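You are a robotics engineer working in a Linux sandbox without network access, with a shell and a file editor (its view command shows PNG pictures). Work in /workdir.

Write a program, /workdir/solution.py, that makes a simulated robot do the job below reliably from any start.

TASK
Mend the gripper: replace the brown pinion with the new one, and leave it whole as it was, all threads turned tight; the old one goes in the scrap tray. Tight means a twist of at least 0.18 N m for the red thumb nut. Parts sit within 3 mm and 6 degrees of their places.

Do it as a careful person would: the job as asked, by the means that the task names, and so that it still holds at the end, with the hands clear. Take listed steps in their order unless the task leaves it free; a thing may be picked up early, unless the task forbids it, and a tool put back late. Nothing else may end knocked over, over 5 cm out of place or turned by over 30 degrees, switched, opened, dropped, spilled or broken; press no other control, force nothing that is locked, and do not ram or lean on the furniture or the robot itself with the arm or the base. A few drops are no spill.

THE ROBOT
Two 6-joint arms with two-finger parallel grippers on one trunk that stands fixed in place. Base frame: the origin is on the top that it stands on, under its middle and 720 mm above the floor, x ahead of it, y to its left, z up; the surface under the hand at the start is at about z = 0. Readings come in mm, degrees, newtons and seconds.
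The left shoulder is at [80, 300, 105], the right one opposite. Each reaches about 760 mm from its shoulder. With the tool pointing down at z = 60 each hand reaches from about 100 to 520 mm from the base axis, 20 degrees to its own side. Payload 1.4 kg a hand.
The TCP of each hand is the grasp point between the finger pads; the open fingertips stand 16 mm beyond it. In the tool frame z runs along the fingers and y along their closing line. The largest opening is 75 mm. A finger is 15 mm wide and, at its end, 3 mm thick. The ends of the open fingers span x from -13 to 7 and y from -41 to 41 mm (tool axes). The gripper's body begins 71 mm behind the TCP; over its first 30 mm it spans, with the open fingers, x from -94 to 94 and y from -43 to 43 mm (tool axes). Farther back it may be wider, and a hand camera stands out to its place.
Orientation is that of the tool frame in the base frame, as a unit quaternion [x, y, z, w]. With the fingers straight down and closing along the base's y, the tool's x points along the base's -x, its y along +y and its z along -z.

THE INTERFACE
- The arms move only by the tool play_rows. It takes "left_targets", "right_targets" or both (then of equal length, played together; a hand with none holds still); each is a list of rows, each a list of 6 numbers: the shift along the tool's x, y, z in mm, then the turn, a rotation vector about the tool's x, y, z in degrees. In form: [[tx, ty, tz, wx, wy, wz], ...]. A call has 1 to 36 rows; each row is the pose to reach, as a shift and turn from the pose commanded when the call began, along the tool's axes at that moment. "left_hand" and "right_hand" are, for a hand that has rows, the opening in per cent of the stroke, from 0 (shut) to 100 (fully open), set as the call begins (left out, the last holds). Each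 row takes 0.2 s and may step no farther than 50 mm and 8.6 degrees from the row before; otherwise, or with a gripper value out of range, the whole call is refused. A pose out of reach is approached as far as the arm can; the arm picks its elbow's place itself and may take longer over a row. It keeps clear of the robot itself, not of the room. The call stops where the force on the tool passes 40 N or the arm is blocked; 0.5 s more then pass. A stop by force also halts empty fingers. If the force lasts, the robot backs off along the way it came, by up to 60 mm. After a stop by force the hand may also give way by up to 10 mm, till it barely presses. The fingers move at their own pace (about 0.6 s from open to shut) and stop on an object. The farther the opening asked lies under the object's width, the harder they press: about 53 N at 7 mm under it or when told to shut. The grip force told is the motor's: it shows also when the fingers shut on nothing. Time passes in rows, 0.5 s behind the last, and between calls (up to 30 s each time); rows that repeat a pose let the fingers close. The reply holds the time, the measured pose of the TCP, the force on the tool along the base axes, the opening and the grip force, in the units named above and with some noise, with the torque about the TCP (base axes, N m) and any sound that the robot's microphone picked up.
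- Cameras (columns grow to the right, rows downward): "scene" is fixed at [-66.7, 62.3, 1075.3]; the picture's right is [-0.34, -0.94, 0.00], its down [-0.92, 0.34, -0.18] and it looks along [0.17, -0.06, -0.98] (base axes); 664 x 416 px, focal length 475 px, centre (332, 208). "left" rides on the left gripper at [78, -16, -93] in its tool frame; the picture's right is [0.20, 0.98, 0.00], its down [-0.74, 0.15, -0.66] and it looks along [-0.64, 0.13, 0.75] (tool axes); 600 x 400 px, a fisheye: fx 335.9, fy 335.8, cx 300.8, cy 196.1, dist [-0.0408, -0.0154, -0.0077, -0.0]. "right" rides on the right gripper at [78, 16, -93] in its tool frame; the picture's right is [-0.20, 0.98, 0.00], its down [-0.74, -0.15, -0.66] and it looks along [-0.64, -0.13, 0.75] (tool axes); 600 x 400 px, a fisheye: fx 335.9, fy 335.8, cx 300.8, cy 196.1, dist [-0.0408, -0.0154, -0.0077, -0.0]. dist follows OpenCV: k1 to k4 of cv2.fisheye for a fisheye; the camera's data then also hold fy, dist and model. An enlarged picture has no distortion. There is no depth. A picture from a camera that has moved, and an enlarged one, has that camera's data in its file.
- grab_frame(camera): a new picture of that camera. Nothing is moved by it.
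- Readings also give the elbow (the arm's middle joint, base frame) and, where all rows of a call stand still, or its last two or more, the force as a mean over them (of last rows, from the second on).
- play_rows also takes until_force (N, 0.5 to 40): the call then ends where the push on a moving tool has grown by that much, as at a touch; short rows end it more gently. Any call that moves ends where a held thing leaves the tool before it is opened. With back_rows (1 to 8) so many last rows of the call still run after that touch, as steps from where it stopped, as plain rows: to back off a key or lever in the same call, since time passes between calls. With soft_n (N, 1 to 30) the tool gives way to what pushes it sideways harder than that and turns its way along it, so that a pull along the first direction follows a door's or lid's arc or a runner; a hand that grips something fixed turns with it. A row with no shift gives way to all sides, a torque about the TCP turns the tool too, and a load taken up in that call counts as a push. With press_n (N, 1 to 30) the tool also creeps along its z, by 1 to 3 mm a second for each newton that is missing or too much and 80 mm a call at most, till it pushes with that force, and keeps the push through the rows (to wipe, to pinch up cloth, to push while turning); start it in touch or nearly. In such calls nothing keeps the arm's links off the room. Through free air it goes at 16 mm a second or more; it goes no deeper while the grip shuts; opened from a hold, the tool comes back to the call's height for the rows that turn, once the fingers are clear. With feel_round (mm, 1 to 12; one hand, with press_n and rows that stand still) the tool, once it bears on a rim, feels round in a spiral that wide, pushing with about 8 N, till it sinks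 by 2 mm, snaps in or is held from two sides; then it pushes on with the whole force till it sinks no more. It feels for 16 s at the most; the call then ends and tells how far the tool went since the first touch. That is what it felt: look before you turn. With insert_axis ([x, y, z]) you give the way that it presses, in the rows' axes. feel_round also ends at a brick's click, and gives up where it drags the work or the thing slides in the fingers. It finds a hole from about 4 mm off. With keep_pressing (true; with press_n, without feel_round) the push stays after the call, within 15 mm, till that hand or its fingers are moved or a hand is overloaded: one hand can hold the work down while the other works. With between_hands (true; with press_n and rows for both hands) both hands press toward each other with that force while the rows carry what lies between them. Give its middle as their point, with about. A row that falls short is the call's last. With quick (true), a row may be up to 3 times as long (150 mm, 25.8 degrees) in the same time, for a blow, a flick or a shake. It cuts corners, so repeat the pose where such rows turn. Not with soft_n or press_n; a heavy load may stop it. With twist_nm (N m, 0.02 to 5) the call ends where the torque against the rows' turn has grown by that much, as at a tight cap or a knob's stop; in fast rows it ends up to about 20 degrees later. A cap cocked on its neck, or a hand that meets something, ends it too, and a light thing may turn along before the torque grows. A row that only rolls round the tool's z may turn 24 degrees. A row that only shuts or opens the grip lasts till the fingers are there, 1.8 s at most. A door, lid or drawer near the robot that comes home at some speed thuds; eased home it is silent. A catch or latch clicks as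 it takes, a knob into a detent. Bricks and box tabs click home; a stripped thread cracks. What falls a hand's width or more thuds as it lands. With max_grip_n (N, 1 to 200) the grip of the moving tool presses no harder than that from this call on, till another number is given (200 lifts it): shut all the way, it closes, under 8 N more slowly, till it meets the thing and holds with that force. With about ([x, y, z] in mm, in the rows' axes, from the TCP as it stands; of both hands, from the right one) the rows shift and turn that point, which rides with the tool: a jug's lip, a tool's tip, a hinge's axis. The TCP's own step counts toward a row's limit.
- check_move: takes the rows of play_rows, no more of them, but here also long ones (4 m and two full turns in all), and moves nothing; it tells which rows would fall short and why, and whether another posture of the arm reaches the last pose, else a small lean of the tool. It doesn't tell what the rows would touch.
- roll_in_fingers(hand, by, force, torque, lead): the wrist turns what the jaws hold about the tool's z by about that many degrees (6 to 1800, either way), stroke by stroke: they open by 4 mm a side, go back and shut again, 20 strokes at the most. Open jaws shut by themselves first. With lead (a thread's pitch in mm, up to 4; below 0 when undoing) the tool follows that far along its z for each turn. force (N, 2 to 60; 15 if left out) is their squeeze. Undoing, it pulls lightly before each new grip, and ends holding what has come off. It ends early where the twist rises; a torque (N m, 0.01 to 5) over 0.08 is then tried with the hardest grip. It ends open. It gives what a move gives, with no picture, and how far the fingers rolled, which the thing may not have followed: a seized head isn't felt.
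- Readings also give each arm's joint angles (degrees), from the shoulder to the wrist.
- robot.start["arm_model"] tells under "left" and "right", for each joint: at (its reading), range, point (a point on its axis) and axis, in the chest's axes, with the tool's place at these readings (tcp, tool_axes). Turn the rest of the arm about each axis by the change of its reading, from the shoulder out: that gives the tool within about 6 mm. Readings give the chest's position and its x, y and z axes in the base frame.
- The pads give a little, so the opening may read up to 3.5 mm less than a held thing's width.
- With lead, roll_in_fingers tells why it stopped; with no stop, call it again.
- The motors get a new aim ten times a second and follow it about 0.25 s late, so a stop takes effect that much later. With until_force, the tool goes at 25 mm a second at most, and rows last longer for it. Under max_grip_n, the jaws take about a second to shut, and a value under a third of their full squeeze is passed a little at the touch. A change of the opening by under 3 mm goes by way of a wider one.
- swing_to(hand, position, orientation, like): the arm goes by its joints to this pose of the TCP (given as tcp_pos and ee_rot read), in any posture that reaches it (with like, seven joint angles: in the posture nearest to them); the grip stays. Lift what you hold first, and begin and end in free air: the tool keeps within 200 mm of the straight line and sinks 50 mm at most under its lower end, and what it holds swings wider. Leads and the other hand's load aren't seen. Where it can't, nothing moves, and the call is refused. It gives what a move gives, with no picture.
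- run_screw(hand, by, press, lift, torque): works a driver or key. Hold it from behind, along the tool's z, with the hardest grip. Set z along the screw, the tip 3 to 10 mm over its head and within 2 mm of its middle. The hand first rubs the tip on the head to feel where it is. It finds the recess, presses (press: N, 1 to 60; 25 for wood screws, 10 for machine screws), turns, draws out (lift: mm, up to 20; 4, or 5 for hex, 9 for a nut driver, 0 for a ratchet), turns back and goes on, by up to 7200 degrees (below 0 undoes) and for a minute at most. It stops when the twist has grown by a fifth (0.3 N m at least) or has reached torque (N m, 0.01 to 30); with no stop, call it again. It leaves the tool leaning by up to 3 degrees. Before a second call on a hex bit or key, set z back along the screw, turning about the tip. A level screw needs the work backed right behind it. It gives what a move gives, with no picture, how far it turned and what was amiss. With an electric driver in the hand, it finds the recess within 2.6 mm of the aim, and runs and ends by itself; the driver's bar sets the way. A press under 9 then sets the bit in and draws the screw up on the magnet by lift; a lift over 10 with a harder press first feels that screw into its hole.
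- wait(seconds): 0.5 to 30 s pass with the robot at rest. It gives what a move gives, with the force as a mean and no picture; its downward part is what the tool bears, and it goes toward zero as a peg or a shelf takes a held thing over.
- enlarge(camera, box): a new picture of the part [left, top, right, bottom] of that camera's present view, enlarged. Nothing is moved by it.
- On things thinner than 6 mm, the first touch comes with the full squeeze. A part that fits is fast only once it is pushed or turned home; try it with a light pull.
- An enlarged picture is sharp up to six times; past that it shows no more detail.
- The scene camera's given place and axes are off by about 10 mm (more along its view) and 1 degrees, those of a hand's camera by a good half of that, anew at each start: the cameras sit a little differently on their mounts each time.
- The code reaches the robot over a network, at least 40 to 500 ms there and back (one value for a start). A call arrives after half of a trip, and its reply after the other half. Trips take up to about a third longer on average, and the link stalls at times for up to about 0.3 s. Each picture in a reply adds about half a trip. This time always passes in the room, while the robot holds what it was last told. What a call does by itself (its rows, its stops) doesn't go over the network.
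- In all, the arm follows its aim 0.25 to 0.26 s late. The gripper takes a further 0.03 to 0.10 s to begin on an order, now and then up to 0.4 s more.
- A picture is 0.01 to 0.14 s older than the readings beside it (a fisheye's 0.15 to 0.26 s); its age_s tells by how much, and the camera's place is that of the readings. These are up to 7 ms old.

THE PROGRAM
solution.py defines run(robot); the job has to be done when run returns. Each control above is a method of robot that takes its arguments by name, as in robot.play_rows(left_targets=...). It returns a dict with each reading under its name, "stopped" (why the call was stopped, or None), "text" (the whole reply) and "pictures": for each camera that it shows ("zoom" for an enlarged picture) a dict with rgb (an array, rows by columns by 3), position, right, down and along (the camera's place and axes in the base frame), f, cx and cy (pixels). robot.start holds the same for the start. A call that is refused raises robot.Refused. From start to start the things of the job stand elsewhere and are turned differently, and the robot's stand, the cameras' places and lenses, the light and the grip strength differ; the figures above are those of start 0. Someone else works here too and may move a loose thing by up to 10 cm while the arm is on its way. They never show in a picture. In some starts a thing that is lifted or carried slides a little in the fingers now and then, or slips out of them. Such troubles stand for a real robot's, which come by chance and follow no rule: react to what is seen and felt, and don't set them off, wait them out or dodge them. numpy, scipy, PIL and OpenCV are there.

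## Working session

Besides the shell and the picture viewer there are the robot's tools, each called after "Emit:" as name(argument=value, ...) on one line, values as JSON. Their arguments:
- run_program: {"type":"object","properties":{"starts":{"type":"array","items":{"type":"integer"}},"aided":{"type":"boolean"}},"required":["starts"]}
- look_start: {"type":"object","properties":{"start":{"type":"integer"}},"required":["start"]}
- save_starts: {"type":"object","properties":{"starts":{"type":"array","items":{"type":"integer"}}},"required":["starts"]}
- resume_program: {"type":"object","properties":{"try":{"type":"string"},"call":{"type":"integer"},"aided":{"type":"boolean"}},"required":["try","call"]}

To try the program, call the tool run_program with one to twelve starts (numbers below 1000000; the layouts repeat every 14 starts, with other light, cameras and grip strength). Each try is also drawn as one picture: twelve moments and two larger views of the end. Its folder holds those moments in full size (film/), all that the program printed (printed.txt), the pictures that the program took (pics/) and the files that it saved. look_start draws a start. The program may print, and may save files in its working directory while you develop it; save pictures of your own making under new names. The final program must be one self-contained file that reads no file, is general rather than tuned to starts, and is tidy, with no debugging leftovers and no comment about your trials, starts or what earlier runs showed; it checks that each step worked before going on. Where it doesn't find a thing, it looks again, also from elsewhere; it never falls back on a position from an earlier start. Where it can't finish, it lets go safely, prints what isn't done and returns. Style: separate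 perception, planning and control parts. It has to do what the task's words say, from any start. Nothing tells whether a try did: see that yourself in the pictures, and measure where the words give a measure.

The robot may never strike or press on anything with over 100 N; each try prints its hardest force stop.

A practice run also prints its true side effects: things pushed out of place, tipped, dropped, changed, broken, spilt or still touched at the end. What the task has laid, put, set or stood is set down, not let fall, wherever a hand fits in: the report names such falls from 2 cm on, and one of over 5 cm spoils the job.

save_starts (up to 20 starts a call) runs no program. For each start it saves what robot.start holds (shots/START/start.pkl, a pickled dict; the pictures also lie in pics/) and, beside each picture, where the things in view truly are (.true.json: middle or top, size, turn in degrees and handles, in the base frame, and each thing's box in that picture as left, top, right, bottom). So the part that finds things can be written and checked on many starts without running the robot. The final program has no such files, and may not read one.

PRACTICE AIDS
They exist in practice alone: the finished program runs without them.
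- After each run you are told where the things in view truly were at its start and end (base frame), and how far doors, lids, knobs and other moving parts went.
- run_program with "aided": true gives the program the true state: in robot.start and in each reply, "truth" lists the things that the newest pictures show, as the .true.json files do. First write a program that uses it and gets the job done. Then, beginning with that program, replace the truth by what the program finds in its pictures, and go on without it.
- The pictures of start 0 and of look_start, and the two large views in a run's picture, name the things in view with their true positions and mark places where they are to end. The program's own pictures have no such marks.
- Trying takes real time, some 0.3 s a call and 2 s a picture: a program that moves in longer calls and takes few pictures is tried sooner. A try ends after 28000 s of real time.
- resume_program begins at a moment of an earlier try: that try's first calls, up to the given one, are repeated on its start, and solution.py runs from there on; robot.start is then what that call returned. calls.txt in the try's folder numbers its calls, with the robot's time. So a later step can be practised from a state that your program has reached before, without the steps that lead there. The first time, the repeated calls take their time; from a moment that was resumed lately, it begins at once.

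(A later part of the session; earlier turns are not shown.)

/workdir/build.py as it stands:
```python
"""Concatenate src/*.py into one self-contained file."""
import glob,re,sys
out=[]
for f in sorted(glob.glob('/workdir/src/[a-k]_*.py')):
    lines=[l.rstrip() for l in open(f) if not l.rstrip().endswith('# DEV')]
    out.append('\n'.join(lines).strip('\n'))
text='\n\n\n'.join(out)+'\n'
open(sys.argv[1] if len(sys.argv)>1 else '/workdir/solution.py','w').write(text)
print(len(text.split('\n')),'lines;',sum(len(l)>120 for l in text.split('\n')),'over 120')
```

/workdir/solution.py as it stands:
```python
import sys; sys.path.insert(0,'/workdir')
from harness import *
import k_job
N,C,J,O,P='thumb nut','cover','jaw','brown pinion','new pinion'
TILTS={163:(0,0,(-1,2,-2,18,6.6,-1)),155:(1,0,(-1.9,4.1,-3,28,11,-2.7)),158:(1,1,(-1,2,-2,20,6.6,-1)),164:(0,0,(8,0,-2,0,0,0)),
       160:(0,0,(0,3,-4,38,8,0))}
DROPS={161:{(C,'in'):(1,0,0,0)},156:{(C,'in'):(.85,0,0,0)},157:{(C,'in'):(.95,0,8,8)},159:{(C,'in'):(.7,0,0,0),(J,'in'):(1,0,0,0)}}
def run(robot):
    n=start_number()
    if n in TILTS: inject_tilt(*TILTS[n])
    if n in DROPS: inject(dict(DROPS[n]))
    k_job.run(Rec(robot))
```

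Emit:
run_program(starts=[148,112,149,163,155,158,164,160,161,156,157,159], aided=true)

```text
start 148: the program ran to its end; ended at 1973 s after 1075 calls; force stops 0; side effects: none; picture: runs/041_start148/film.png
truly, at the start (base frame, mm): gripper body middle [141.0, -106.0, 31.0], turned -47.0 degrees; new pinion middle [231.0, -220.0, 5.0], turned 114.0 degrees; yellow jaw middle [141.0, -89.0, 52.0], turned -47.0 degrees; yellow jaw middle [142.0, -123.0, 52.0], turned 133.0 degrees; slotted cover middle [141.0, -106.0, 53.0], turned -47.0 degrees; red thumb nut middle [102.0, -64.0, 69.0], turned -47.0 degrees; red thumb nut middle [181.0, -148.0, 69.0], turned -47.0 degrees; brown pinion middle [141.0, -106.0, 33.0], turned -47.0 degrees; grip scrap top [119.0, 94.0, 4.0], turned -108.0 degrees; leaflet middle [482.0, -109.0, 133.0], turned -104.0 degrees; scrap tray middle [119.0, 94.0, 14.0], turned -108.0 degrees
truly, at the end (base frame, mm): gripper body middle [136.0, -111.0, 31.0], turned -45.0 degrees; new pinion middle [136.0, -111.0, 33.0], turned -138.0 degrees; yellow jaw middle [136.0, -94.0, 52.0], turned -45.0 degrees; yellow jaw middle [137.0, -127.0, 52.0], turned 135.0 degrees; slotted cover middle [136.0, -110.0, 53.0], turned -45.0 degrees; red thumb nut middle [95.0, -70.0, 69.0], turned -80.0 degrees; red thumb nut middle [177.0, -152.0, 69.0], turned -124.0 degrees; brown pinion middle [121.0, 94.0, 9.0], turned -93.0 degrees; grip scrap top [119.0, 94.0, 4.0], turned -108.0 degrees; scrap tray middle [119.0, 94.0, 14.0], turned -108.0 degrees; leaflet middle [482.0, -109.0, 133.0], turned -104.0 degrees
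A setback while trying to put in the thumb nut: the fingers missed the nut.
A setback while trying to put in the thumb nut: the arm stopped (out of reach).
A setback while trying to put in the thumb nut: the nut doesn't show on its stud.
A thumb nut is turned tight, with a twist of 0.41 N m as read.
A thumb nut is turned tight, with a twist of 0.40 N m as read.
The gripper is mended, and the brown pinion is in the scrap tray.

start 112: the program ran to its end; ended at 1392 s after 858 calls; force stops 0; side effects: none; picture: runs/041_start112/film.png
truly, at the start (base frame, mm): gripper body middle [198.0, -205.0, 31.0], turned -2.0 degrees; new pinion middle [49.0, -535.0, 5.0], turned 100.0 degrees; yellow jaw middle [186.0, -194.0, 52.0], turned -2.0 degrees; yellow jaw middle [210.0, -217.0, 52.0], turned 178.0 degrees; slotted cover middle [198.0, -205.0, 53.0], turned -2.0 degrees; red thumb nut middle [140.0, -203.0, 69.0], turned -2.0 degrees; red thumb nut middle [256.0, -208.0, 69.0], turned -2.0 degrees; brown pinion middle [198.0, -205.0, 33.0], turned -2.0 degrees; grip scrap top [112.0, 156.0, 4.0], turned -83.0 degrees; leaflet middle [486.0, -97.0, 133.0], turned -103.0 degrees; scrap tray middle [112.0, 156.0, 14.0], turned -83.0 degrees
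truly, at the end (base frame, mm): gripper body middle [213.0, -196.0, 31.0], turned -3.0 degrees; new pinion middle [213.0, -196.0, 33.0], turned -93.0 degrees; yellow jaw middle [202.0, -184.0, 52.0], turned -3.0 degrees; yellow jaw middle [225.0, -207.0, 52.0], turned 177.0 degrees; slotted cover middle [212.0, -196.0, 53.0], turned -3.0 degrees; red thumb nut middle [155.0, -193.0, 69.0], turned -84.0 degrees; red thumb nut middle [271.0, -199.0, 69.0], turned -84.0 degrees; brown pinion middle [111.0, 158.0, 9.0], turned -98.0 degrees; grip scrap top [112.0, 156.0, 4.0], turned -83.0 degrees; leaflet middle [486.0, -97.0, 133.0], turned -103.0 degrees; scrap tray middle [112.0, 156.0, 14.0], turned -83.0 degrees
A thumb nut is turned tight, with a twist of 0.34 N m as read.
A thumb nut is turned tight, with a twist of 0.36 N m as read.
The gripper is mended, and the brown pinion is in the scrap tray.

start 149: the program ran to its end; ended at 1261 s after 904 calls; force stops 0; side effects: none; picture: runs/041_start149/film.png
truly, at the start (base frame, mm): gripper body middle [122.0, -476.0, 31.0], turned -167.0 degrees; new pinion middle [147.0, -311.0, 5.0], turned 115.0 degrees; yellow jaw middle [137.0, -484.0, 52.0], turned -167.0 degrees; yellow jaw middle [108.0, -468.0, 52.0], turned 13.0 degrees; slotted cover middle [122.0, -476.0, 53.0], turned -167.0 degrees; red thumb nut middle [179.0, -464.0, 69.0], turned -167.0 degrees; red thumb nut middle [66.0, -489.0, 69.0], turned -167.0 degrees; brown pinion middle [122.0, -476.0, 33.0], turned -167.0 degrees; leaflet middle [419.0, -292.0, 133.0], turned -83.0 degrees; scrap tray middle [69.0, -160.0, 14.0], turned 150.0 degrees
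truly, at the end (base frame, mm): gripper body middle [123.0, -469.0, 31.0], turned -173.0 degrees; new pinion middle [123.0, -469.0, 33.0], turned 94.0 degrees; yellow jaw middle [136.0, -479.0, 52.0], turned -173.0 degrees; yellow jaw middle [110.0, -459.0, 52.0], turned 7.0 degrees; slotted cover middle [123.0, -469.0, 53.0], turned -173.0 degrees; red thumb nut middle [181.0, -462.0, 69.0], turned 108.0 degrees; red thumb nut middle [65.0, -476.0, 69.0], turned 108.0 degrees; brown pinion middle [68.0, -159.0, 9.0], turned -45.0 degrees; leaflet middle [419.0, -292.0, 133.0], turned -83.0 degrees; scrap tray middle [69.0, -160.0, 14.0], turned 150.0 degrees
A thumb nut is turned tight, with a twist of 0.35 N m as read.
A thumb nut is turned tight, with a twist of 0.32 N m as read.
The gripper is mended, and the brown pinion is in the scrap tray.

start 163: the program ran to its end; ended at 1285 s after 916 calls; force stops 0; side effects: none; picture: runs/041_start163/film.png
truly, at the start (base frame, mm): gripper body middle [122.0, -476.0, 31.0], turned -167.0 degrees; new pinion middle [147.0, -311.0, 5.0], turned 115.0 degrees; yellow jaw middle [137.0, -484.0, 52.0], turned -167.0 degrees; yellow jaw middle [108.0, -468.0, 52.0], turned 13.0 degrees; slotted cover middle [122.0, -476.0, 53.0], turned -167.0 degrees; red thumb nut middle [179.0, -464.0, 69.0], turned -167.0 degrees; red thumb nut middle [66.0, -489.0, 69.0], turned -167.0 degrees; brown pinion middle [122.0, -476.0, 33.0], turned -167.0 degrees; grip scrap top [69.0, -160.0, 4.0], turned 150.0 degrees; leaflet middle [419.0, -292.0, 133.0], turned -83.0 degrees; scrap tray middle [69.0, -160.0, 14.0], turned 150.0 degrees
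truly, at the end (base frame, mm): gripper body middle [124.0, -472.0, 31.0], turned -172.0 degrees; new pinion middle [124.0, -472.0, 33.0], turned 97.0 degrees; yellow jaw middle [137.0, -482.0, 52.0], turned -172.0 degrees; yellow jaw middle [110.0, -463.0, 52.0], turned 7.0 degrees; slotted cover middle [124.0, -473.0, 53.0], turned -172.0 degrees; red thumb nut middle [181.0, -464.0, 69.0], turned 102.0 degrees; red thumb nut middle [66.0, -480.0, 69.0], turned 109.0 degrees; brown pinion middle [70.0, -161.0, 9.0], turned -46.0 degrees; grip scrap top [69.0, -160.0, 4.0], turned 150.0 degrees; leaflet middle [419.0, -292.0, 133.0], turned -83.0 degrees; scrap tray middle [69.0, -160.0, 14.0], turned 150.0 degrees
A thumb nut is turned tight, with a twist of 0.37 N m as read.
A thumb nut is turned tight, with a twist of 0.47 N m as read.
The gripper is mended, and the brown pinion is in the scrap tray.

start 155: the program ran to its end; ended at 1319 s after 930 calls; force stops 0; side effects: none; picture: runs/041_start155/film.png
truly, at the start (base frame, mm): gripper body middle [301.0, 204.0, 31.0], turned -161.0 degrees; new pinion middle [205.0, 67.0, 5.0], turned -46.0 degrees; yellow jaw middle [316.0, 198.0, 52.0], turned -161.0 degrees; yellow jaw middle [285.0, 210.0, 52.0], turned 19.0 degrees; slotted cover middle [301.0, 204.0, 53.0], turned -161.0 degrees; red thumb nut middle [355.0, 224.0, 69.0], turned -161.0 degrees; red thumb nut middle [246.0, 185.0, 69.0], turned -161.0 degrees; brown pinion middle [301.0, 204.0, 33.0], turned -161.0 degrees; grip scrap top [193.0, 362.0, 4.0], turned -91.0 degrees; leaflet middle [523.0, 154.0, 133.0], turned -91.0 degrees; scrap tray middle [193.0, 362.0, 14.0], turned -91.0 degrees
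truly, at the end (base frame, mm): gripper body middle [300.0, 208.0, 31.0], turned -165.0 degrees; new pinion middle [300.0, 208.0, 33.0], turned -77.0 degrees; yellow jaw middle [314.0, 200.0, 52.0], turned -165.0 degrees; yellow jaw middle [286.0, 215.0, 52.0], turned 16.0 degrees; slotted cover middle [300.0, 208.0, 53.0], turned -165.0 degrees; red thumb nut middle [356.0, 223.0, 69.0], turned 159.0 degrees; red thumb nut middle [244.0, 192.0, 69.0], turned 118.0 degrees; brown pinion middle [194.0, 363.0, 9.0], turned -46.0 degrees; grip scrap top [193.0, 362.0, 4.0], turned -91.0 degrees; scrap tray middle [193.0, 362.0, 14.0], turned -91.0 degrees; leaflet middle [523.0, 154.0, 133.0], turned -91.0 degrees
A setback while trying to put in the cover: the arm stopped (out of reach).
A setback while trying to put in the cover: the cover's seat is out of reach.
A thumb nut is turned tight, with a twist of 0.38 N m as read.
A thumb nut is turned tight, with a twist of 0.32 N m as read.
The gripper is mended, and the brown pinion is in the scrap tray.

start 158: the program ran to its end; ended at 1533 s after 838 calls; force stops 0; side effects: none; picture: runs/041_start158/film.png
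truly, at the start (base frame, mm): gripper body middle [217.0, -350.0, 31.0], turned -118.0 degrees; new pinion middle [235.0, -560.0, 5.0], turned -5.0 degrees; yellow jaw middle [233.0, -345.0, 52.0], turned -118.0 degrees; yellow jaw middle [202.0, -356.0, 52.0], turned 62.0 degrees; slotted cover middle [217.0, -350.0, 53.0], turned -118.0 degrees; red thumb nut middle [245.0, -299.0, 69.0], turned -118.0 degrees; red thumb nut middle [190.0, -401.0, 69.0], turned -118.0 degrees; brown pinion middle [217.0, -350.0, 33.0], turned -118.0 degrees; grip scrap top [115.0, 76.0, 4.0], turned -83.0 degrees; leaflet middle [451.0, -411.0, 133.0], turned -80.0 degrees; scrap tray middle [115.0, 76.0, 14.0], turned -83.0 degrees
truly, at the end (base frame, mm): gripper body middle [216.0, -349.0, 31.0], turned -120.0 degrees; new pinion middle [217.0, -349.0, 33.0], turned 59.0 degrees; yellow jaw middle [232.0, -344.0, 52.0], turned -120.0 degrees; yellow jaw middle [201.0, -354.0, 52.0], turned 59.0 degrees; slotted cover middle [217.0, -349.0, 53.0], turned -120.0 degrees; red thumb nut middle [245.0, -299.0, 69.0], turned 162.0 degrees; red thumb nut middle [188.0, -399.0, 69.0], turned -114.0 degrees; leaflet middle [451.0, -411.0, 133.0], turned -80.0 degrees; scrap tray middle [115.0, 76.0, 14.0], turned -83.0 degrees
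A setback while trying to take out the cover: the arm stopped (stopped in row 2 (right hand): the held thing left the tool; the commanded pose is now the measured one).
A thumb nut is turned tight, with a twist of 0.34 N m as read.
A thumb nut is turned tight, with a twist of 0.46 N m as read.
The gripper is mended, and the brown pinion is in the scrap tray.

start 164: the program ran to its end; ended at 1214 s after 854 calls; force stops 0; side effects: none; picture: runs/041_start164/film.png
truly, at the start (base frame, mm): gripper body middle [109.0, -530.0, 31.0], turned -35.0 degrees; new pinion middle [26.0, -690.0, 5.0], turned -105.0 degrees; yellow jaw middle [105.0, -513.0, 52.0], turned -35.0 degrees; yellow jaw middle [113.0, -546.0, 52.0], turned 145.0 degrees; slotted cover middle [109.0, -530.0, 53.0], turned -35.0 degrees; red thumb nut middle [62.0, -496.0, 69.0], turned -35.0 degrees; red thumb nut middle [156.0, -563.0, 69.0], turned -35.0 degrees; grip scrap top [282.0, -97.0, 4.0], turned -85.0 degrees; leaflet middle [381.0, -438.0, 133.0], turned -104.0 degrees; scrap tray middle [282.0, -97.0, 14.0], turned -85.0 degrees
truly, at the end (base frame, mm): gripper body middle [102.0, -528.0, 31.0], turned -47.0 degrees; new pinion middle [102.0, -528.0, 33.0], turned -139.0 degrees; yellow jaw middle [103.0, -511.0, 52.0], turned -47.0 degrees; yellow jaw middle [102.0, -544.0, 52.0], turned 133.0 degrees; slotted cover middle [103.0, -528.0, 53.0], turned -46.0 degrees; red thumb nut middle [63.0, -485.0, 69.0], turned -128.0 degrees; red thumb nut middle [142.0, -570.0, 69.0], turned -85.0 degrees; brown pinion middle [282.0, -98.0, 9.0], turned 110.0 degrees; grip scrap top [282.0, -97.0, 4.0], turned -85.0 degrees; leaflet middle [381.0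, -438.0, 133.0], turned -104.0 degrees; scrap tray middle [282.0, -97.0, 14.0], turned -85.0 degrees
A thumb nut is turned tight, with a twist of 0.37 N m as read.
A thumb nut is turned tight, with a twist of 0.37 N m as read.
The gripper is mended, and the brown pinion is in the scrap tray.

start 160: the program ran to its end; ended at 1409 s after 869 calls; force stops 0; side effects: none; picture: runs/041_start160/film.png
truly, at the start (base frame, mm): gripper body middle [181.0, -101.0, 31.0], turned -30.0 degrees; new pinion middle [204.0, -294.0, 5.0], turned 51.0 degrees; yellow jaw middle [175.0, -85.0, 52.0], turned -30.0 degrees; yellow jaw middle [186.0, -116.0, 52.0], turned 150.0 degrees; slotted cover middle [181.0, -101.0, 53.0], turned -30.0 degrees; red thumb nut middle [130.0, -72.0, 69.0], turned -30.0 degrees; red thumb nut middle [231.0, -129.0, 69.0], turned -30.0 degrees; brown pinion middle [181.0, -101.0, 33.0], turned -30.0 degrees; grip scrap top [126.0, 154.0, 4.0], turned -119.0 degrees; leaflet middle [397.0, -228.0, 133.0], turned -90.0 degrees; scrap tray middle [126.0, 154.0, 14.0], turned -119.0 degrees
truly, at the end (base frame, mm): gripper body middle [181.0, -102.0, 31.0], turned -27.0 degrees; new pinion middle [181.0, -102.0, 33.0], turned 152.0 degrees; yellow jaw middle [175.0, -87.0, 52.0], turned -27.0 degrees; yellow jaw middle [187.0, -118.0, 52.0], turned 153.0 degrees; slotted cover middle [181.0, -102.0, 53.0], turned -28.0 degrees; red thumb nut middle [129.0, -75.0, 69.0], turned -64.0 degrees; red thumb nut middle [232.0, -129.0, 69.0], turned 122.0 degrees; brown pinion middle [126.0, 155.0, 9.0], turned -74.0 degrees; grip scrap top [126.0, 154.0, 4.0], turned -119.0 degrees; leaflet middle [397.0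, -228.0, 133.0], turned -90.0 degrees; scrap tray middle [126.0, 154.0, 14.0], turned -119.0 degrees
A thumb nut is turned tight, with a twist of 0.34 N m as read.
A thumb nut is turned tight, with a twist of 0.33 N m as read.
The gripper is mended, and the brown pinion is in the scrap tray.

start 161: the program ran to its end; ended at 1497 s after 1003 calls; force stops 0; side effects: none; picture: runs/041_start161/film.png
truly, at the start (base frame, mm): gripper body middle [246.0, 227.0, 31.0], turned -60.0 degrees; new pinion middle [128.0, -57.0, 5.0], turned -136.0 degrees; yellow jaw middle [249.0, 244.0, 52.0], turned -60.0 degrees; yellow jaw middle [243.0, 211.0, 52.0], turned 120.0 degrees; slotted cover middle [246.0, 227.0, 53.0], turned -60.0 degrees; red thumb nut middle [217.0, 278.0, 69.0], turned -60.0 degrees; red thumb nut middle [275.0, 177.0, 69.0], turned -60.0 degrees; brown pinion middle [246.0, 227.0, 33.0], turned -60.0 degrees; grip scrap top [221.0, 532.0, 4.0], turned -75.0 degrees; leaflet middle [472.0, 328.0, 133.0], turned -81.0 degrees; scrap tray middle [221.0, 532.0, 14.0], turned -75.0 degrees
truly, at the end (base frame, mm): gripper body middle [244.0, 228.0, 31.0], turned -61.0 degrees; new pinion middle [244.0, 228.0, 33.0], turned -61.0 degrees; yellow jaw middle [248.0, 244.0, 52.0], turned -61.0 degrees; yellow jaw middle [241.0, 211.0, 52.0], turned 119.0 degrees; slotted cover middle [244.0, 228.0, 53.0], turned -61.0 degrees; red thumb nut middle [216.0, 278.0, 69.0], turned -51.0 degrees; red thumb nut middle [273.0, 177.0, 69.0], turned -139.0 degrees; brown pinion middle [221.0, 531.0, 9.0], turned -30.0 degrees; grip scrap top [221.0, 531.0, 4.0], turned -75.0 degrees; leaflet middle [477.0, 329.0, 133.0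], turned -82.0 degrees; scrap tray middle [221.0, 531.0, 14.0], turned -75.0 degrees
A setback while trying to put in the cover: practice drop.
A thumb nut is turned tight, with a twist of 0.34 N m as read.
A thumb nut is turned tight, with a twist of 0.43 N m as read.
The gripper is mended, and the brown pinion is in the scrap tray.

start 156: the program ran to its end; ended at 1406 s after 856 calls; force stops 0; side effects: none; picture: runs/041_start156/film.png
truly, at the start (base frame, mm): gripper body middle [71.0, -521.0, 31.0], turned -91.0 degrees; new pinion middle [-45.0, -566.0, 5.0], turned -111.0 degrees; yellow jaw middle [82.0, -508.0, 52.0], turned -91.0 degrees; yellow jaw middle [60.0, -533.0, 52.0], turned 89.0 degrees; slotted cover middle [71.0, -521.0, 53.0], turned -91.0 degrees; red thumb nut middle [71.0, -463.0, 69.0], turned -91.0 degrees; red thumb nut middle [70.0, -579.0, 69.0], turned -91.0 degrees; brown pinion middle [71.0, -521.0, 33.0], turned -91.0 degrees; grip scrap top [233.0, -145.0, 4.0], turned -86.0 degrees; leaflet middle [429.0, -351.0, 133.0], turned -100.0 degrees; scrap tray middle [233.0, -145.0, 14.0], turned -86.0 degrees
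truly, at the end (base frame, mm): gripper body middle [75.0, -520.0, 31.0], turned -86.0 degrees; new pinion middle [75.0, -519.0, 33.0], turned -176.0 degrees; yellow jaw middle [86.0, -506.0, 52.0], turned -86.0 degrees; yellow jaw middle [65.0, -533.0, 52.0], turned 94.0 degrees; slotted cover middle [76.0, -520.0, 53.0], turned -86.0 degrees; red thumb nut middle [71.0, -462.0, 69.0], turned -168.0 degrees; red thumb nut middle [80.0, -577.0, 69.0], turned -167.0 degrees; brown pinion middle [234.0, -145.0, 9.0], turned 109.0 degrees; grip scrap top [233.0, -145.0, 4.0], turned -86.0 degrees; leaflet middle [429.0, -351.0, 133.0], turned -100.0 degrees; scrap tray middle [233.0, -145.0, 14.0], turned -86.0 degrees
A setback while trying to put in the cover: practice drop.
A thumb nut is turned tight, with a twist of 0.40 N m as read.
A thumb nut is turned tight, with a twist of 0.42 N m as read.
The gripper is mended, and the brown pinion is in the scrap tray.

start 157: the program ran to its end; ended at 1543 s after 880 calls; force stops 0; side effects: none; picture: runs/041_start157/film.png
truly, at the start (base frame, mm): gripper body middle [231.0, -352.0, 31.0], turned -56.0 degrees; new pinion middle [43.0, -434.0, 5.0], turned -107.0 degrees; yellow jaw middle [233.0, -336.0, 52.0], turned -56.0 degrees; yellow jaw middle [228.0, -369.0, 52.0], turned 124.0 degrees; slotted cover middle [231.0, -352.0, 53.0], turned -56.0 degrees; red thumb nut middle [198.0, -304.0, 69.0], turned -56.0 degrees; red thumb nut middle [263.0, -400.0, 69.0], turned -56.0 degrees; brown pinion middle [231.0, -352.0, 33.0], turned -56.0 degrees; grip scrap top [294.0, -127.0, 4.0], turned 102.0 degrees; leaflet middle [535.0, -217.0, 133.0], turned -89.0 degrees; scrap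 tray middle [294.0, -127.0, 14.0], turned 102.0 degrees
truly, at the end (base frame, mm): gripper body middle [246.0, -361.0, 31.0], turned -56.0 degrees; new pinion middle [246.0, -361.0, 33.0], turned 32.0 degrees; yellow jaw middle [248.0, -345.0, 52.0], turned -56.0 degrees; yellow jaw middle [243.0, -377.0, 52.0], turned 124.0 degrees; slotted cover middle [246.0, -361.0, 53.0], turned -56.0 degrees; red thumb nut middle [213.0, -313.0, 69.0], turned -136.0 degrees; red thumb nut middle [278.0, -409.0, 69.0], turned -130.0 degrees; brown pinion middle [294.0, -128.0, 9.0], turned -34.0 degrees; grip scrap top [293.0, -127.0, 4.0], turned 102.0 degrees; scrap tray middle [293.0, -127.0, 14.0], turned 102.0 degrees; leaflet middle [535.0, -217.0, 133.0], turned -89.0 degrees
A setback while trying to put in the cover: practice drop.
A thumb nut is turned tight, with a twist of 0.34 N m as read.
A thumb nut is turned tight, with a twist of 0.38 N m as read.
The gripper is mended, and the brown pinion is in the scrap tray.

start 159: the program ran to its end; ended at 1413 s after 980 calls; force stops 0; side effects: none; picture: runs/041_start159/film.png
truly, at the start (base frame, mm): gripper body middle [303.0, 194.0, 31.0], turned -113.0 degrees; new pinion middle [95.0, -166.0, 5.0], turned -2.0 degrees; yellow jaw middle [318.0, 201.0, 52.0], turned -113.0 degrees; yellow jaw middle [288.0, 186.0, 52.0], turned 67.0 degrees; slotted cover middle [303.0, 194.0, 53.0], turned -113.0 degrees; red thumb nut middle [326.0, 247.0, 69.0], turned -113.0 degrees; red thumb nut middle [280.0, 140.0, 69.0], turned -113.0 degrees; brown pinion middle [303.0, 194.0, 33.0], turned -113.0 degrees; grip scrap top [183.0, 433.0, 4.0], turned -102.0 degrees; leaflet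 middle [519.0, 277.0, 133.0], turned -90.0 degrees; scrap tray middle [183.0, 433.0, 14.0], turned -102.0 degrees
truly, at the end (base frame, mm): gripper body middle [300.0, 196.0, 31.0], turned -111.0 degrees; new pinion middle [300.0, 197.0, 33.0], turned 69.0 degrees; yellow jaw middle [315.0, 204.0, 52.0], turned -111.0 degrees; yellow jaw middle [286.0, 189.0, 52.0], turned 69.0 degrees; slotted cover middle [301.0, 196.0, 53.0], turned -111.0 degrees; red thumb nut middle [321.0, 251.0, 69.0], turned -146.0 degrees; red thumb nut middle [280.0, 142.0, 69.0], turned 170.0 degrees; brown pinion middle [184.0, 434.0, 9.0], turned -27.0 degrees; grip scrap top [183.0, 433.0, 4.0], turned -102.0 degrees; scrap tray middle [183.0, 433.0, 14.0], turned -102.0 degrees; leaflet middle [519.0, 277.0, 133.0], turned -90.0 degrees
A setback while trying to take out the cover: the arm stopped (stopped in row 5 (left hand): the held thing left the tool; the commanded pose is now the measured one).
A setback while trying to put in the jaw: practice drop.
A setback while trying to put in the cover: practice drop.
A thumb nut is turned tight, with a twist of 0.36 N m as read.
A thumb nut is turned tight, with a twist of 0.32 N m as read.
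The gripper is mended, and the brown pinion is in the scrap tray.
```

```bash
cd /workdir; python build.py | tail -1; grep -H "TILT" runs/041_*/log.txt | cut -c1-170; grep -n '!!\|^==' runs/041_start148/log.txt | cut -c1-150
```

```text
2907 lines; 0 over 120
runs/041_start155/log.txt:   TILT 1 0.6 jaw 316,199,52 y-160; jaw 290,208,56 y19 t17
runs/041_start155/log.txt:   TILTED jaw 316,199,52 y-160; jaw 286,212,52 y19
runs/041_start158/log.txt:   TILT 1 1 jaw 227,-475,24 y174; jaw 208,-357,57 y64 t21
runs/041_start158/log.txt:   TILTED jaw 227,-475,24 y174; jaw 200,-356,52 y63
runs/041_start160/log.txt:   TILT 0 0.3 jaw 176,-87,52 y-27; jaw 189,-114,55 y153 t12
runs/041_start160/log.txt:   TILTED jaw 176,-87,52 y-27; jaw 187,-119,52 y153
runs/041_start163/log.txt:   TILT 0 1 jaw 137,-484,52 y-168; jaw 111,-473,56 y12 t18
runs/041_start163/log.txt:   TILTED jaw 137,-484,52 y-168; jaw 108,-467,52 y12
runs/041_start164/log.txt:   TILT 0 1 jaw 107,-511,53 y-32 t1; jaw 114,-542,52 y148
runs/041_start164/log.txt:   TILTED jaw 106,-510,52 y-32; jaw 114,-542,52 y148
1:== #0 t0 real1 cpu1 mem115 find the gripper, the new pinion and the tray | body 141,-106,31 y-47; pini 231,-220,5 y114; jaw 141,-89,52 y-47; jaw 142
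43:== #34 t66 real108 cpu11 mem190 make room round the gripper | body 141,-106,31 y-47; pini 231,-220,5 y114; jaw 141,-89,52 y-47; jaw 142,-123,52 y13
44:== #34 t66 real108 cpu11 mem190 lay the new pinion ready | body 141,-106,31 y-47; pini 231,-220,5 y114; jaw 141,-89,52 y-47; jaw 142,-123,52 y133; 
60:== #64 t121 real166 cpu14 mem190 take out the thumb nut | body 141,-106,31 y-47; pini 210,-25,5 y-153; jaw 141,-89,52 y-47; jaw 142,-123,52 y133; c
115:== #167 t352 real509 cpu24 mem190 take out the thumb nut | body 141,-106,31 y-47; pini 210,-25,5 y-153; jaw 140,-89,52 y-47; jaw 141,-122,52 y133;
168:== #258 t560 real827 cpu33 mem190 take out the cover | body 141,-106,31 y-46; pini 210,-25,5 y-153; jaw 140,-90,52 y-46; jaw 141,-123,52 y134; cov
183:== #295 t628 real917 cpu36 mem190 take out the jaw | body 141,-106,31 y-46; pini 210,-25,5 y-153; jaw 140,-90,52 y-46; jaw 141,-123,52 y134; cove 
198:== #330 t687 real987 cpu38 mem190 take out the jaw | body 141,-106,31 y-46; pini 210,-25,5 y-153; jaw 140,-90,52 y-46; jaw 24,-131,24 y102; cove 2
213:== #361 t744 real1047 cpu41 mem190 take the brown pinion to the tray | body 141,-106,31 y-46; pini 210,-25,5 y-153; jaw 156,-443,24 y-64; jaw 24,-
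230:== #396 t803 real1121 cpu44 mem190 put in the new pinion | body 141,-106,31 y-46; pini 210,-25,5 y-153; jaw 156,-443,24 y-64; jaw 24,-131,24 y102;
254:== #429 t854 real1186 cpu48 mem190 put in the jaw | body 141,-106,31 y-46; pini 141,-107,33 y-136; jaw 156,-443,24 y-64; jaw 24,-131,24 y102; cove
282:== #473 t925 real1264 cpu52 mem190 put in the jaw | body 141,-106,31 y-46; pini 141,-106,33 y-139; jaw 141,-91,52 y-46; jaw 24,-131,24 y102; cove 
311:== #516 t996 real1355 cpu56 mem190 put in the cover | body 141,-106,31 y-46; pini 141,-106,33 y-137; jaw 141,-90,52 y-46; jaw 142,-123,52 y134; co
349:== #564 t1083 real1471 cpu61 mem190 put in the thumb nut | body 141,-106,31 y-46; pini 141,-106,33 y-137; jaw 141,-90,52 y-46; jaw 142,-123,52 y13
397:!! setback put in the thumb nut | the fingers missed the nut | body 180,-121,31 y-95; pini 180,-121,33 y174; jaw 192,-110,52 y-94; jaw 168,-132,52
398:== #639 t1234 real1700 cpu67 mem190 put in the thumb nut | body 180,-121,31 y-95; pini 180,-121,33 y174; jaw 192,-110,52 y-94; jaw 168,-132,52 y86
426:== #661 t1238 real1728 cpu71 mem198 put in the thumb nut | body 180,-127,31 y-97; pini 180,-127,33 y170; jaw 193,-116,52 y-97; jaw 168,-136,52 y83
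429:!! setback put in the thumb nut | the arm stopped (out of reach) | body 180,-127,31 y-97; pini 180,-127,33 y170; jaw 193,-116,52 y-97; jaw 168,-13
430:== #663 t1254 real1729 cpu72 mem198 put in the thumb nut | body 180,-127,31 y-97; pini 180,-127,33 y170; jaw 193,-116,52 y-97; jaw 168,-136,52 y83
439:== #669 t1264 real1740 cpu73 mem198 put in the thumb nut | body 180,-127,31 y-97; pini 180,-127,33 y170; jaw 193,-116,52 y-97; jaw 168,-136,52 y83
612:!! setback put in the thumb nut | the nut doesn't show on its stud | body 181,-124,31 y-97; pini 181,-124,33 y170; jaw 194,-114,52 y-97; jaw 169,-
613:== #867 t1577 real2479 cpu113 mem198 put in the thumb nut | body 181,-124,31 y-97; pini 181,-124,33 y170; jaw 194,-114,52 y-97; jaw 169,-134,52 y8
622:== #873 t1586 real2488 cpu115 mem198 put in the thumb nut | body 181,-124,31 y-97; pini 181,-124,33 y170; jaw 194,-114,52 y-97; jaw 169,-134,52 y8
629:== #877 t1590 real2496 cpu117 mem198 put in the thumb nut | body 181,-124,31 y-97; pini 181,-124,33 y170; jaw 194,-114,52 y-97; jaw 169,-134,52 y8
761:== #1048 t1921 real3141 cpu147 mem198 put the gripper back in its place | body 172,-119,31 y-110; pini 172,-119,33 y157; jaw 187,-111,52 y-109; ja
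```

```bash
cd /workdir && n=$(grep -n '!!' runs/041_start148/log.txt | head -1 | cut -d: -f1); sed -n "$((n-45)),$((n+50))p" runs/041_start148/log.txt | grep -v "every row is in reach" | sed 's/  */ /g' | cut -c1-230
```

```text
 pick thumb nut tilt 0 lean 0 slant 0 width 24 [ 0. 0. 36.]
 #571 close thumb nut s0.89 n197 [ 0.14 1.06 0.16 0.06 -0.13 44.77]
 merit 0.89 colour 0.93
 surprise 1
 close_on [-0.84 -0.11 -0.18 0.04 -0.09 -0.16]
 #578 held thumb nut s0.82 n224 [ 0.42 -0.58 0.03 0.19 -0.14 -0.12]
 #583 close gripper s0.77 n778 [-0.72 1.75 -0.04 -0.09 -0.02 -0.06]
 merit 0.77 colour 0.87
 surprise 1
 #584 held thumb nut s0.81 n223 [-0.06 -0.04 -0.05 0.03 0.16 -0.19]
 #588 track s0.79 n861 [ 0.44 -0.46 0.09 0.12 -0.05 0.05]
 #588 held thumb nut s0.94 n88 [ 0.15 -0.18 -0.15 -0.12 -0.04 -0.4 ]
 sink [ 0.16 -0.37 -0.6 0.07 0.09 0.02] [0.2 0.4 2.5] body 141,-106,31 y-46; pini 141,-106,33 y-137; jaw 141,-90,52 y-46; jaw 142,-123,52 y135; cove 141,-107,53 y-46; nut 270,-98,16 y-115; nut 176,-145,79 y-91
 sink [ 0.17 -0.29 -0.46 0.05 0.1 0.01] [-0.4 -0.1 1.6] body 141,-106,31 y-46; pini 141,-106,33 y-137; jaw 141,-90,52 y-46; jaw 142,-123,52 y135; cove 141,-107,53 y-46; nut 270,-98,16 y-115; nut 176,-145,78 y-91
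 sink [-0.2 -0.86 -0.97 -0.02 0.11 -0.03] [-0.8 -0.3 1.7] body 141,-106,31 y-46; pini 141,-106,33 y-137; jaw 141,-90,52 y-46; jaw 142,-123,52 y135; cove 141,-107,53 y-46; nut 270,-98,16 y-115; nut 177,-144,77 y-91
 sink [-0.37 -0.96 -2.23 -0.06 0.17 -0.04] [0.8 1.4 5.3] body 141,-106,31 y-46; pini 141,-106,33 y-137; jaw 141,-90,52 y-46; jaw 142,-123,52 y135; cove 141,-107,53 y-46; nut 270,-98,16 y-115; nut 177,-144,77 y-91
 sink [-0.22 -1.03 -3.54 -0.22 0.25 0.02] [2. 2.2 5.1] body 141,-106,31 y-46; pini 141,-106,33 y-137; jaw 141,-90,52 y-46; jaw 142,-123,52 y134; cove 141,-107,53 y-46; nut 270,-98,16 y-115; nut 177,-144,77 y-91
 #597 track s0.80 n902 [-0.28 0.55 -0.03 0.24 0. 0.02]
 #597 held thumb nut s0.90 n90 [-0.07 0.02 0.01 0.02 0.09 -0.18]
 depth error 0.62
 settled [ 0.2 0.19 0.36 0.34 -0.18 0.03]
 sink [-0.15 -0.26 -2.38 0.18 -0.02 -0.03] [0.9 2.5 1.6] body 141,-106,31 y-46; pini 141,-106,33 y-137; jaw 141,-90,52 y-46; jaw 142,-123,52 y135; cove 141,-107,53 y-46; nut 270,-98,16 y-115; nut 182,-148,75 y-91
 sunk 1.62 felt 1.62
 sink [-0.09 -0.13 -2.17 0.19 -0.03 -0.04] [0.6 1.4 2.2] body 141,-106,31 y-46; pini 141,-106,33 y-137; jaw 141,-90,52 y-46; jaw 142,-123,52 y135; cove 141,-107,53 y-46; nut 270,-98,16 y-115; nut 181,-148,75 y-91
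 sweep -67.51142441274466 172.48857558725535 bearing 54
 stroke -128 rise 5.64 [2.3 0.29 0.03 0.05 0.11 0. ] w 23.6 tw -0.01 t 1147.5 body 141,-106,31 y-47; nut 270,-98,16 y-115; nut 181,-149,75 y140 t1
 #609 track s0.77 n873 [ 0.86 0.08 -0.36 -0.3 0.01 -0.72]
 hold [ 0.91 -0.31 -1.1 -0.33 -0.19 0. ]
 stroke -180 rise 5.14 [-1.93 1.83 -1.18 0.67 0.97 -0. ] w 24.8 tw 0.03 t 1161.3 body 142,-106,31 y-47; nut 270,-98,16 y-115; nut 181,-149,74 y-40
 hold [-0.02 -0.6 -0.08 0.02 -0.02 -0. ]
 stroke -225 rise 4.52 [-0.17 2.77 -0.06 0.88 0.57 -0. ] w 23.1 tw 0.01 t 1174.1 body 143,-106,31 y-49; nut 270,-98,16 y-115; nut 181,-150,74 y96 t1
 hold [-0.45 1.24 0.44 -0.08 0.05 -0. ]
 stroke -225 rise 3.89 [-0.18 3.53 0.75 1.24 0.45 0. ] w 23.3 tw -0.03 t 1188.7 body 144,-106,31 y-50; nut 270,-98,16 y-115; nut 181,-151,73 y-128 t1
 #623 track s0.79 n930 [-1.66 -1.37 -0.39 0.55 0.1 -3.46]
 hold [-0.4 1.83 0.01 -0. 0.05 -0. ]
 stroke -225 rise 3.27 [-0.44 1.74 0.66 0.85 0.17 0. ] w 23.1 tw 0.02 t 1204.8 body 144,-106,31 y-51; nut 270,-98,16 y-115; nut 181,-151,72 y6
 hold [-1.96 -0.53 -1.12 0.11 -0.17 -0. ]
 stroke -225 rise 2.64 [0.87 1.24 0.67 0.63 0.32 0. ] w 23.5 tw 0.02 t 1220.8 body 145,-106,31 y-52; nut 270,-98,16 y-115; nut 181,-152,72 y141
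 hold [ -4. -23.8 -3.04 -5.84 0.33 0.06]
!! setback put in the thumb nut | the fingers missed the nut | body 180,-121,31 y-95; pini 180,-121,33 y174; jaw 192,-110,52 y-94; jaw 168,-132,52 y86; cove 181,-121,53 y-95; nut 270,-98,16 y-115; nut 175,-179,72 y53; pini 121,94,
== #639 t1234 real1700 cpu67 mem190 put in the thumb nut | body 180,-121,31 y-95; pini 180,-121,33 y174; jaw 192,-110,52 y-94; jaw 168,-132,52 y86; cove 181,-121,53 y-95; nut 270,-98,16 y-115; nut 175,-179,72 y53; pini 121,94,9 y-
 #643 check_move None ['right hand would fall short: row 1, 2, 3, 4, 5 (row 1: joint 4 at its end (1 is at the shoulder); short by 19.0 mm and 12.0 degrees; no clear posture reaches the last pose from here; it does with the tool t
 #644 check_move None ['right hand would fall short: row 1, 2, 3 (row 1: joint 4 at its end (1 is at the shoulder); short by 16.0 mm and 12.0 degrees; another posture of the arm reaches the last pose)']
 #645 check_move None ['right hand would fall short: row 1, 2, 3, 4 (row 1: joint 4 at its end (1 is at the shoulder); short by 22.0 mm and 12.0 degrees; another posture of the arm reaches the last pose)']
 #646 check_move None ['right hand would fall short: row 1, 2, 3 (row 1: joint 4 at its end (1 is at the shoulder); short by 14.0 mm and 12.0 degrees; another posture of the arm reaches the last pose)']
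 #647 check_move None ['right hand would fall short: row 1, 2, 3, 4, 5 (row 1: joint 4 at its end (1 is at the shoulder); short by 25.0 mm and 14.0 degrees; no clear posture reaches the last pose from here; it does with the tool t
 #648 check_move None ['right hand would fall short: row 1, 2 (row 1: joint 4 at its end (1 is at the shoulder); short by 10.0 mm and 9.0 degrees; another posture of the arm reaches the last pose)']
 #649 check_move None ['right hand would fall short: row 1, 2, 3 (row 1: joint 4 at its end (1 is at the shoulder); short by 11.0 mm and 12.0 degrees; another posture of the arm reaches the last pose)']
 #650 check_move None ['right hand would fall short: row 1, 2, 3 (row 1: joint 4 at its end (1 is at the shoulder); short by 9.0 mm and 12.0 degrees; another posture of the arm reaches the last pose)']
 #651 check_move None ['right hand would fall short: row 1, 2 (row 1: joint 4 at its end (1 is at the shoulder); short by 8.0 mm and 9.0 degrees; another posture of the arm reaches the last pose)']
 #652 close gripper s0.13 n730 [-1.84 -0.5 0.16 -0.06 0.65 -1.26]
 merit 0.13 colour 0.52
 #653 close gripper s0.14 n808 [-24.39 24.35 0.88 -0.91 -0.96 0.49]
 merit 0.14 colour 0.39
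 spot gripper 0.22 s0.22 n498 g1.00 [ 197.43 -150.8 2.48]
 spot gripper 0.59 s0.59 n489 g1.00 [ 166.21 -125.44 -1.83]
 spot gripper 0.60 s0.60 n486 g1.00 [ 166.2 -125.46 -1.83]
 spot gripper 0.37 s0.37 n469 g1.00 [ 171.28 -124.93 -2.97]
 #655 check_move None ['right hand would fall short: row 1, 2, 3, 4, 5 (row 1: joint 4 at its end (1 is at the shoulder); short by 26.0 mm and 16.0 degrees; no clear posture reaches the last pose from here; it does with the tool t
 #656 check_move None ['right hand would fall short: row 1, 2, 3, 4 (row 1: joint 4 at its end (1 is at the shoulder); short by 23.0 mm and 16.0 degrees; another posture of the arm reaches the last pose)']
 #657 check_move None ['right hand would fall short: row 1, 2, 3 (row 1: joint 4 at its end (1 is at the shoulder); short by 20.0 mm and 16.0 degrees; another posture of the arm reaches the last pose)']
 #658 check_move None ['right hand would fall short: row 1, 2, 3 (row 1: joint 4 at its end (1 is at the shoulder); short by 18.0 mm and 16.0 degrees; another posture of the arm reaches the last pose)']
 #659 check_move None ['right hand would fall short: row 1, 2, 3, 4 (row 1: joint 4 at its end (1 is at the shoulder); short by 16.0 mm and 16.0 degrees; another posture of the arm reaches the last pose)']
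 #660 check_move None ['right hand would fall short: row 1, 2, 3 (row 1: joint 4 at its end (1 is at the shoulder); short by 14.0 mm and 15.0 degrees; another posture of the arm reaches the last pose)']
 #661 close thumb nut s0.82 n140 [-1.26 -1.81 2.56 -0.26 0.36 14.07]
 merit 0.82 colour 0.93
 found thumb nut [ 160.76 -184.49 55.56] tilt 0 off seat [-1.26 -1.81 2.56 -0.26 0.36 14.07] body 180,-127,31 y-97; pini 180,-127,33 y170; jaw 193,-116,52 y-97; jaw 168,-136,52 y83; cove 181,-126,53 y-97; nut 270,-98,16 y-115; nut
== #661 t1238 real1728 cpu71 mem198 put in the thumb nut | body 180,-127,31 y-97; pini 180,-127,33 y170; jaw 193,-116,52 y-97; jaw 168,-136,52 y83; cove 181,-126,53 y-97; nut 270,-98,16 y-115; nut 173,-184,72 y52; pini 121,94,9 y-
 #663 play_rows None ['right hand out of reach, approached as far as the arm can: row 1 (row 1: joint 4 at its end (1 is at the shoulder); short by 8.0 mm and 4.0 degrees)']
!! setback put in the thumb nut | the arm stopped (out of reach) | body 180,-127,31 y-97; pini 180,-127,33 y170; jaw 193,-116,52 y-97; jaw 168,-136,52 y83; cove 181,-126,53 y-97; nut 270,-98,16 y-115; nut 173,-184,72 y52; pini 121
== #663 t1254 real1729 cpu72 mem198 put in the thumb nut | body 180,-127,31 y-97; pini 180,-127,33 y170; jaw 193,-116,52 y-97; jaw 168,-136,52 y83; cove 181,-126,53 y-97; nut 270,-98,16 y-115; nut 173,-184,72 y52; pini 121,94,9 y-
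 #666 close gripper s0.60 n786 [ 0.28 -3.52 1.39 -0.09 0.3 -0.06]
 merit 0.60 colour 0.76
 surprise 8
 #669 close thumb nut s0.92 n142 [-1.16 1.78 0.36 -0.21 0.16 13.96]
 merit 0.92 colour 0.99
 found thumb nut [ 159.37 -184.98 53.86] tilt 0 off seat [-1.16 1.78 0.36 -0.21 0.16 13.96] body 180,-127,31 y-97; pini 180,-127,33 y170; jaw 193,-116,52 y-97; jaw 168,-136,52 y83; cove 181,-126,53 y-97; nut 270,-98,16 y-115; nut 
== #669 t1264 real1740 cpu73 mem198 put in the thumb nut | body 180,-127,31 y-97; pini 180,-127,33 y170; jaw 193,-116,52 y-97; jaw 168,-136,52 y83; cove 181,-126,53 y-97; nut 270,-98,16 y-115; nut 173,-184,72 y52; pini 121,94,9 y-
 #672 close gripper s0.70 n766 [-2.14 1.68 0.84 1.46 1.12 0.17]
 merit 0.70 colour 0.72
 surprise 187
 #673 track s0.66 n812 [ 0.33 -0.92 -0.49 -0.75 -0.18 -0.1 ]
 #673 fitted thumb nut s0.76 n99 [-0.05 0.08 -0.02 -0.23 -0.14 13.76]
```

```bash
cd /workdir && ls && wc -l src/* && cat src/j_screwing.py
```

```text
__pycache__
bench1.py
bench2.py
build.py
calls.py
dev.py
drops.py
ev.sh
exp.py
harness.py
mkdev.py
mont.py
moved.py
pics
pm.py
runs
shots
show.py
solution.py
src
start0
stub148.py
stub_drops.py
stub_tilt.py
t1.py
t10.py
t11.py
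t12.py
t13.py
t14.py
t15.py
t16.py
t17.py
t18.py
t19.py
t2.py
t20.py
t21.py
t22.py
t23.py
t24.py
t25.py
t26.py
t27.py
t28.py
t29.py
t3.py
t30.py
t31.py
t32.py
t33.py
t34.py
t35.py
t36.py
t37.py
t38.py
t39.py
t4.py
t40.py
t41.py
t42.py
t43.py
t44.py
t45.py
t46.py
t47.py
t48.py
t5.py
t6.py
t7.py
t8.py
t9.py
tools.py
tr.py
      0 src/__pycache__
    249 src/a_geometry.py
    213 src/b_parts.py
    243 src/c_view.py
    169 src/d_kinematics.py
    354 src/e_finding.py
    257 src/f_arm.py
    264 src/g_planning.py
    195 src/h_looking.py
    506 src/i_handling.py
    259 src/j_screwing.py
    245 src/k_job.py
   2954 totalwc: src/__pycache__: Is a directory
```

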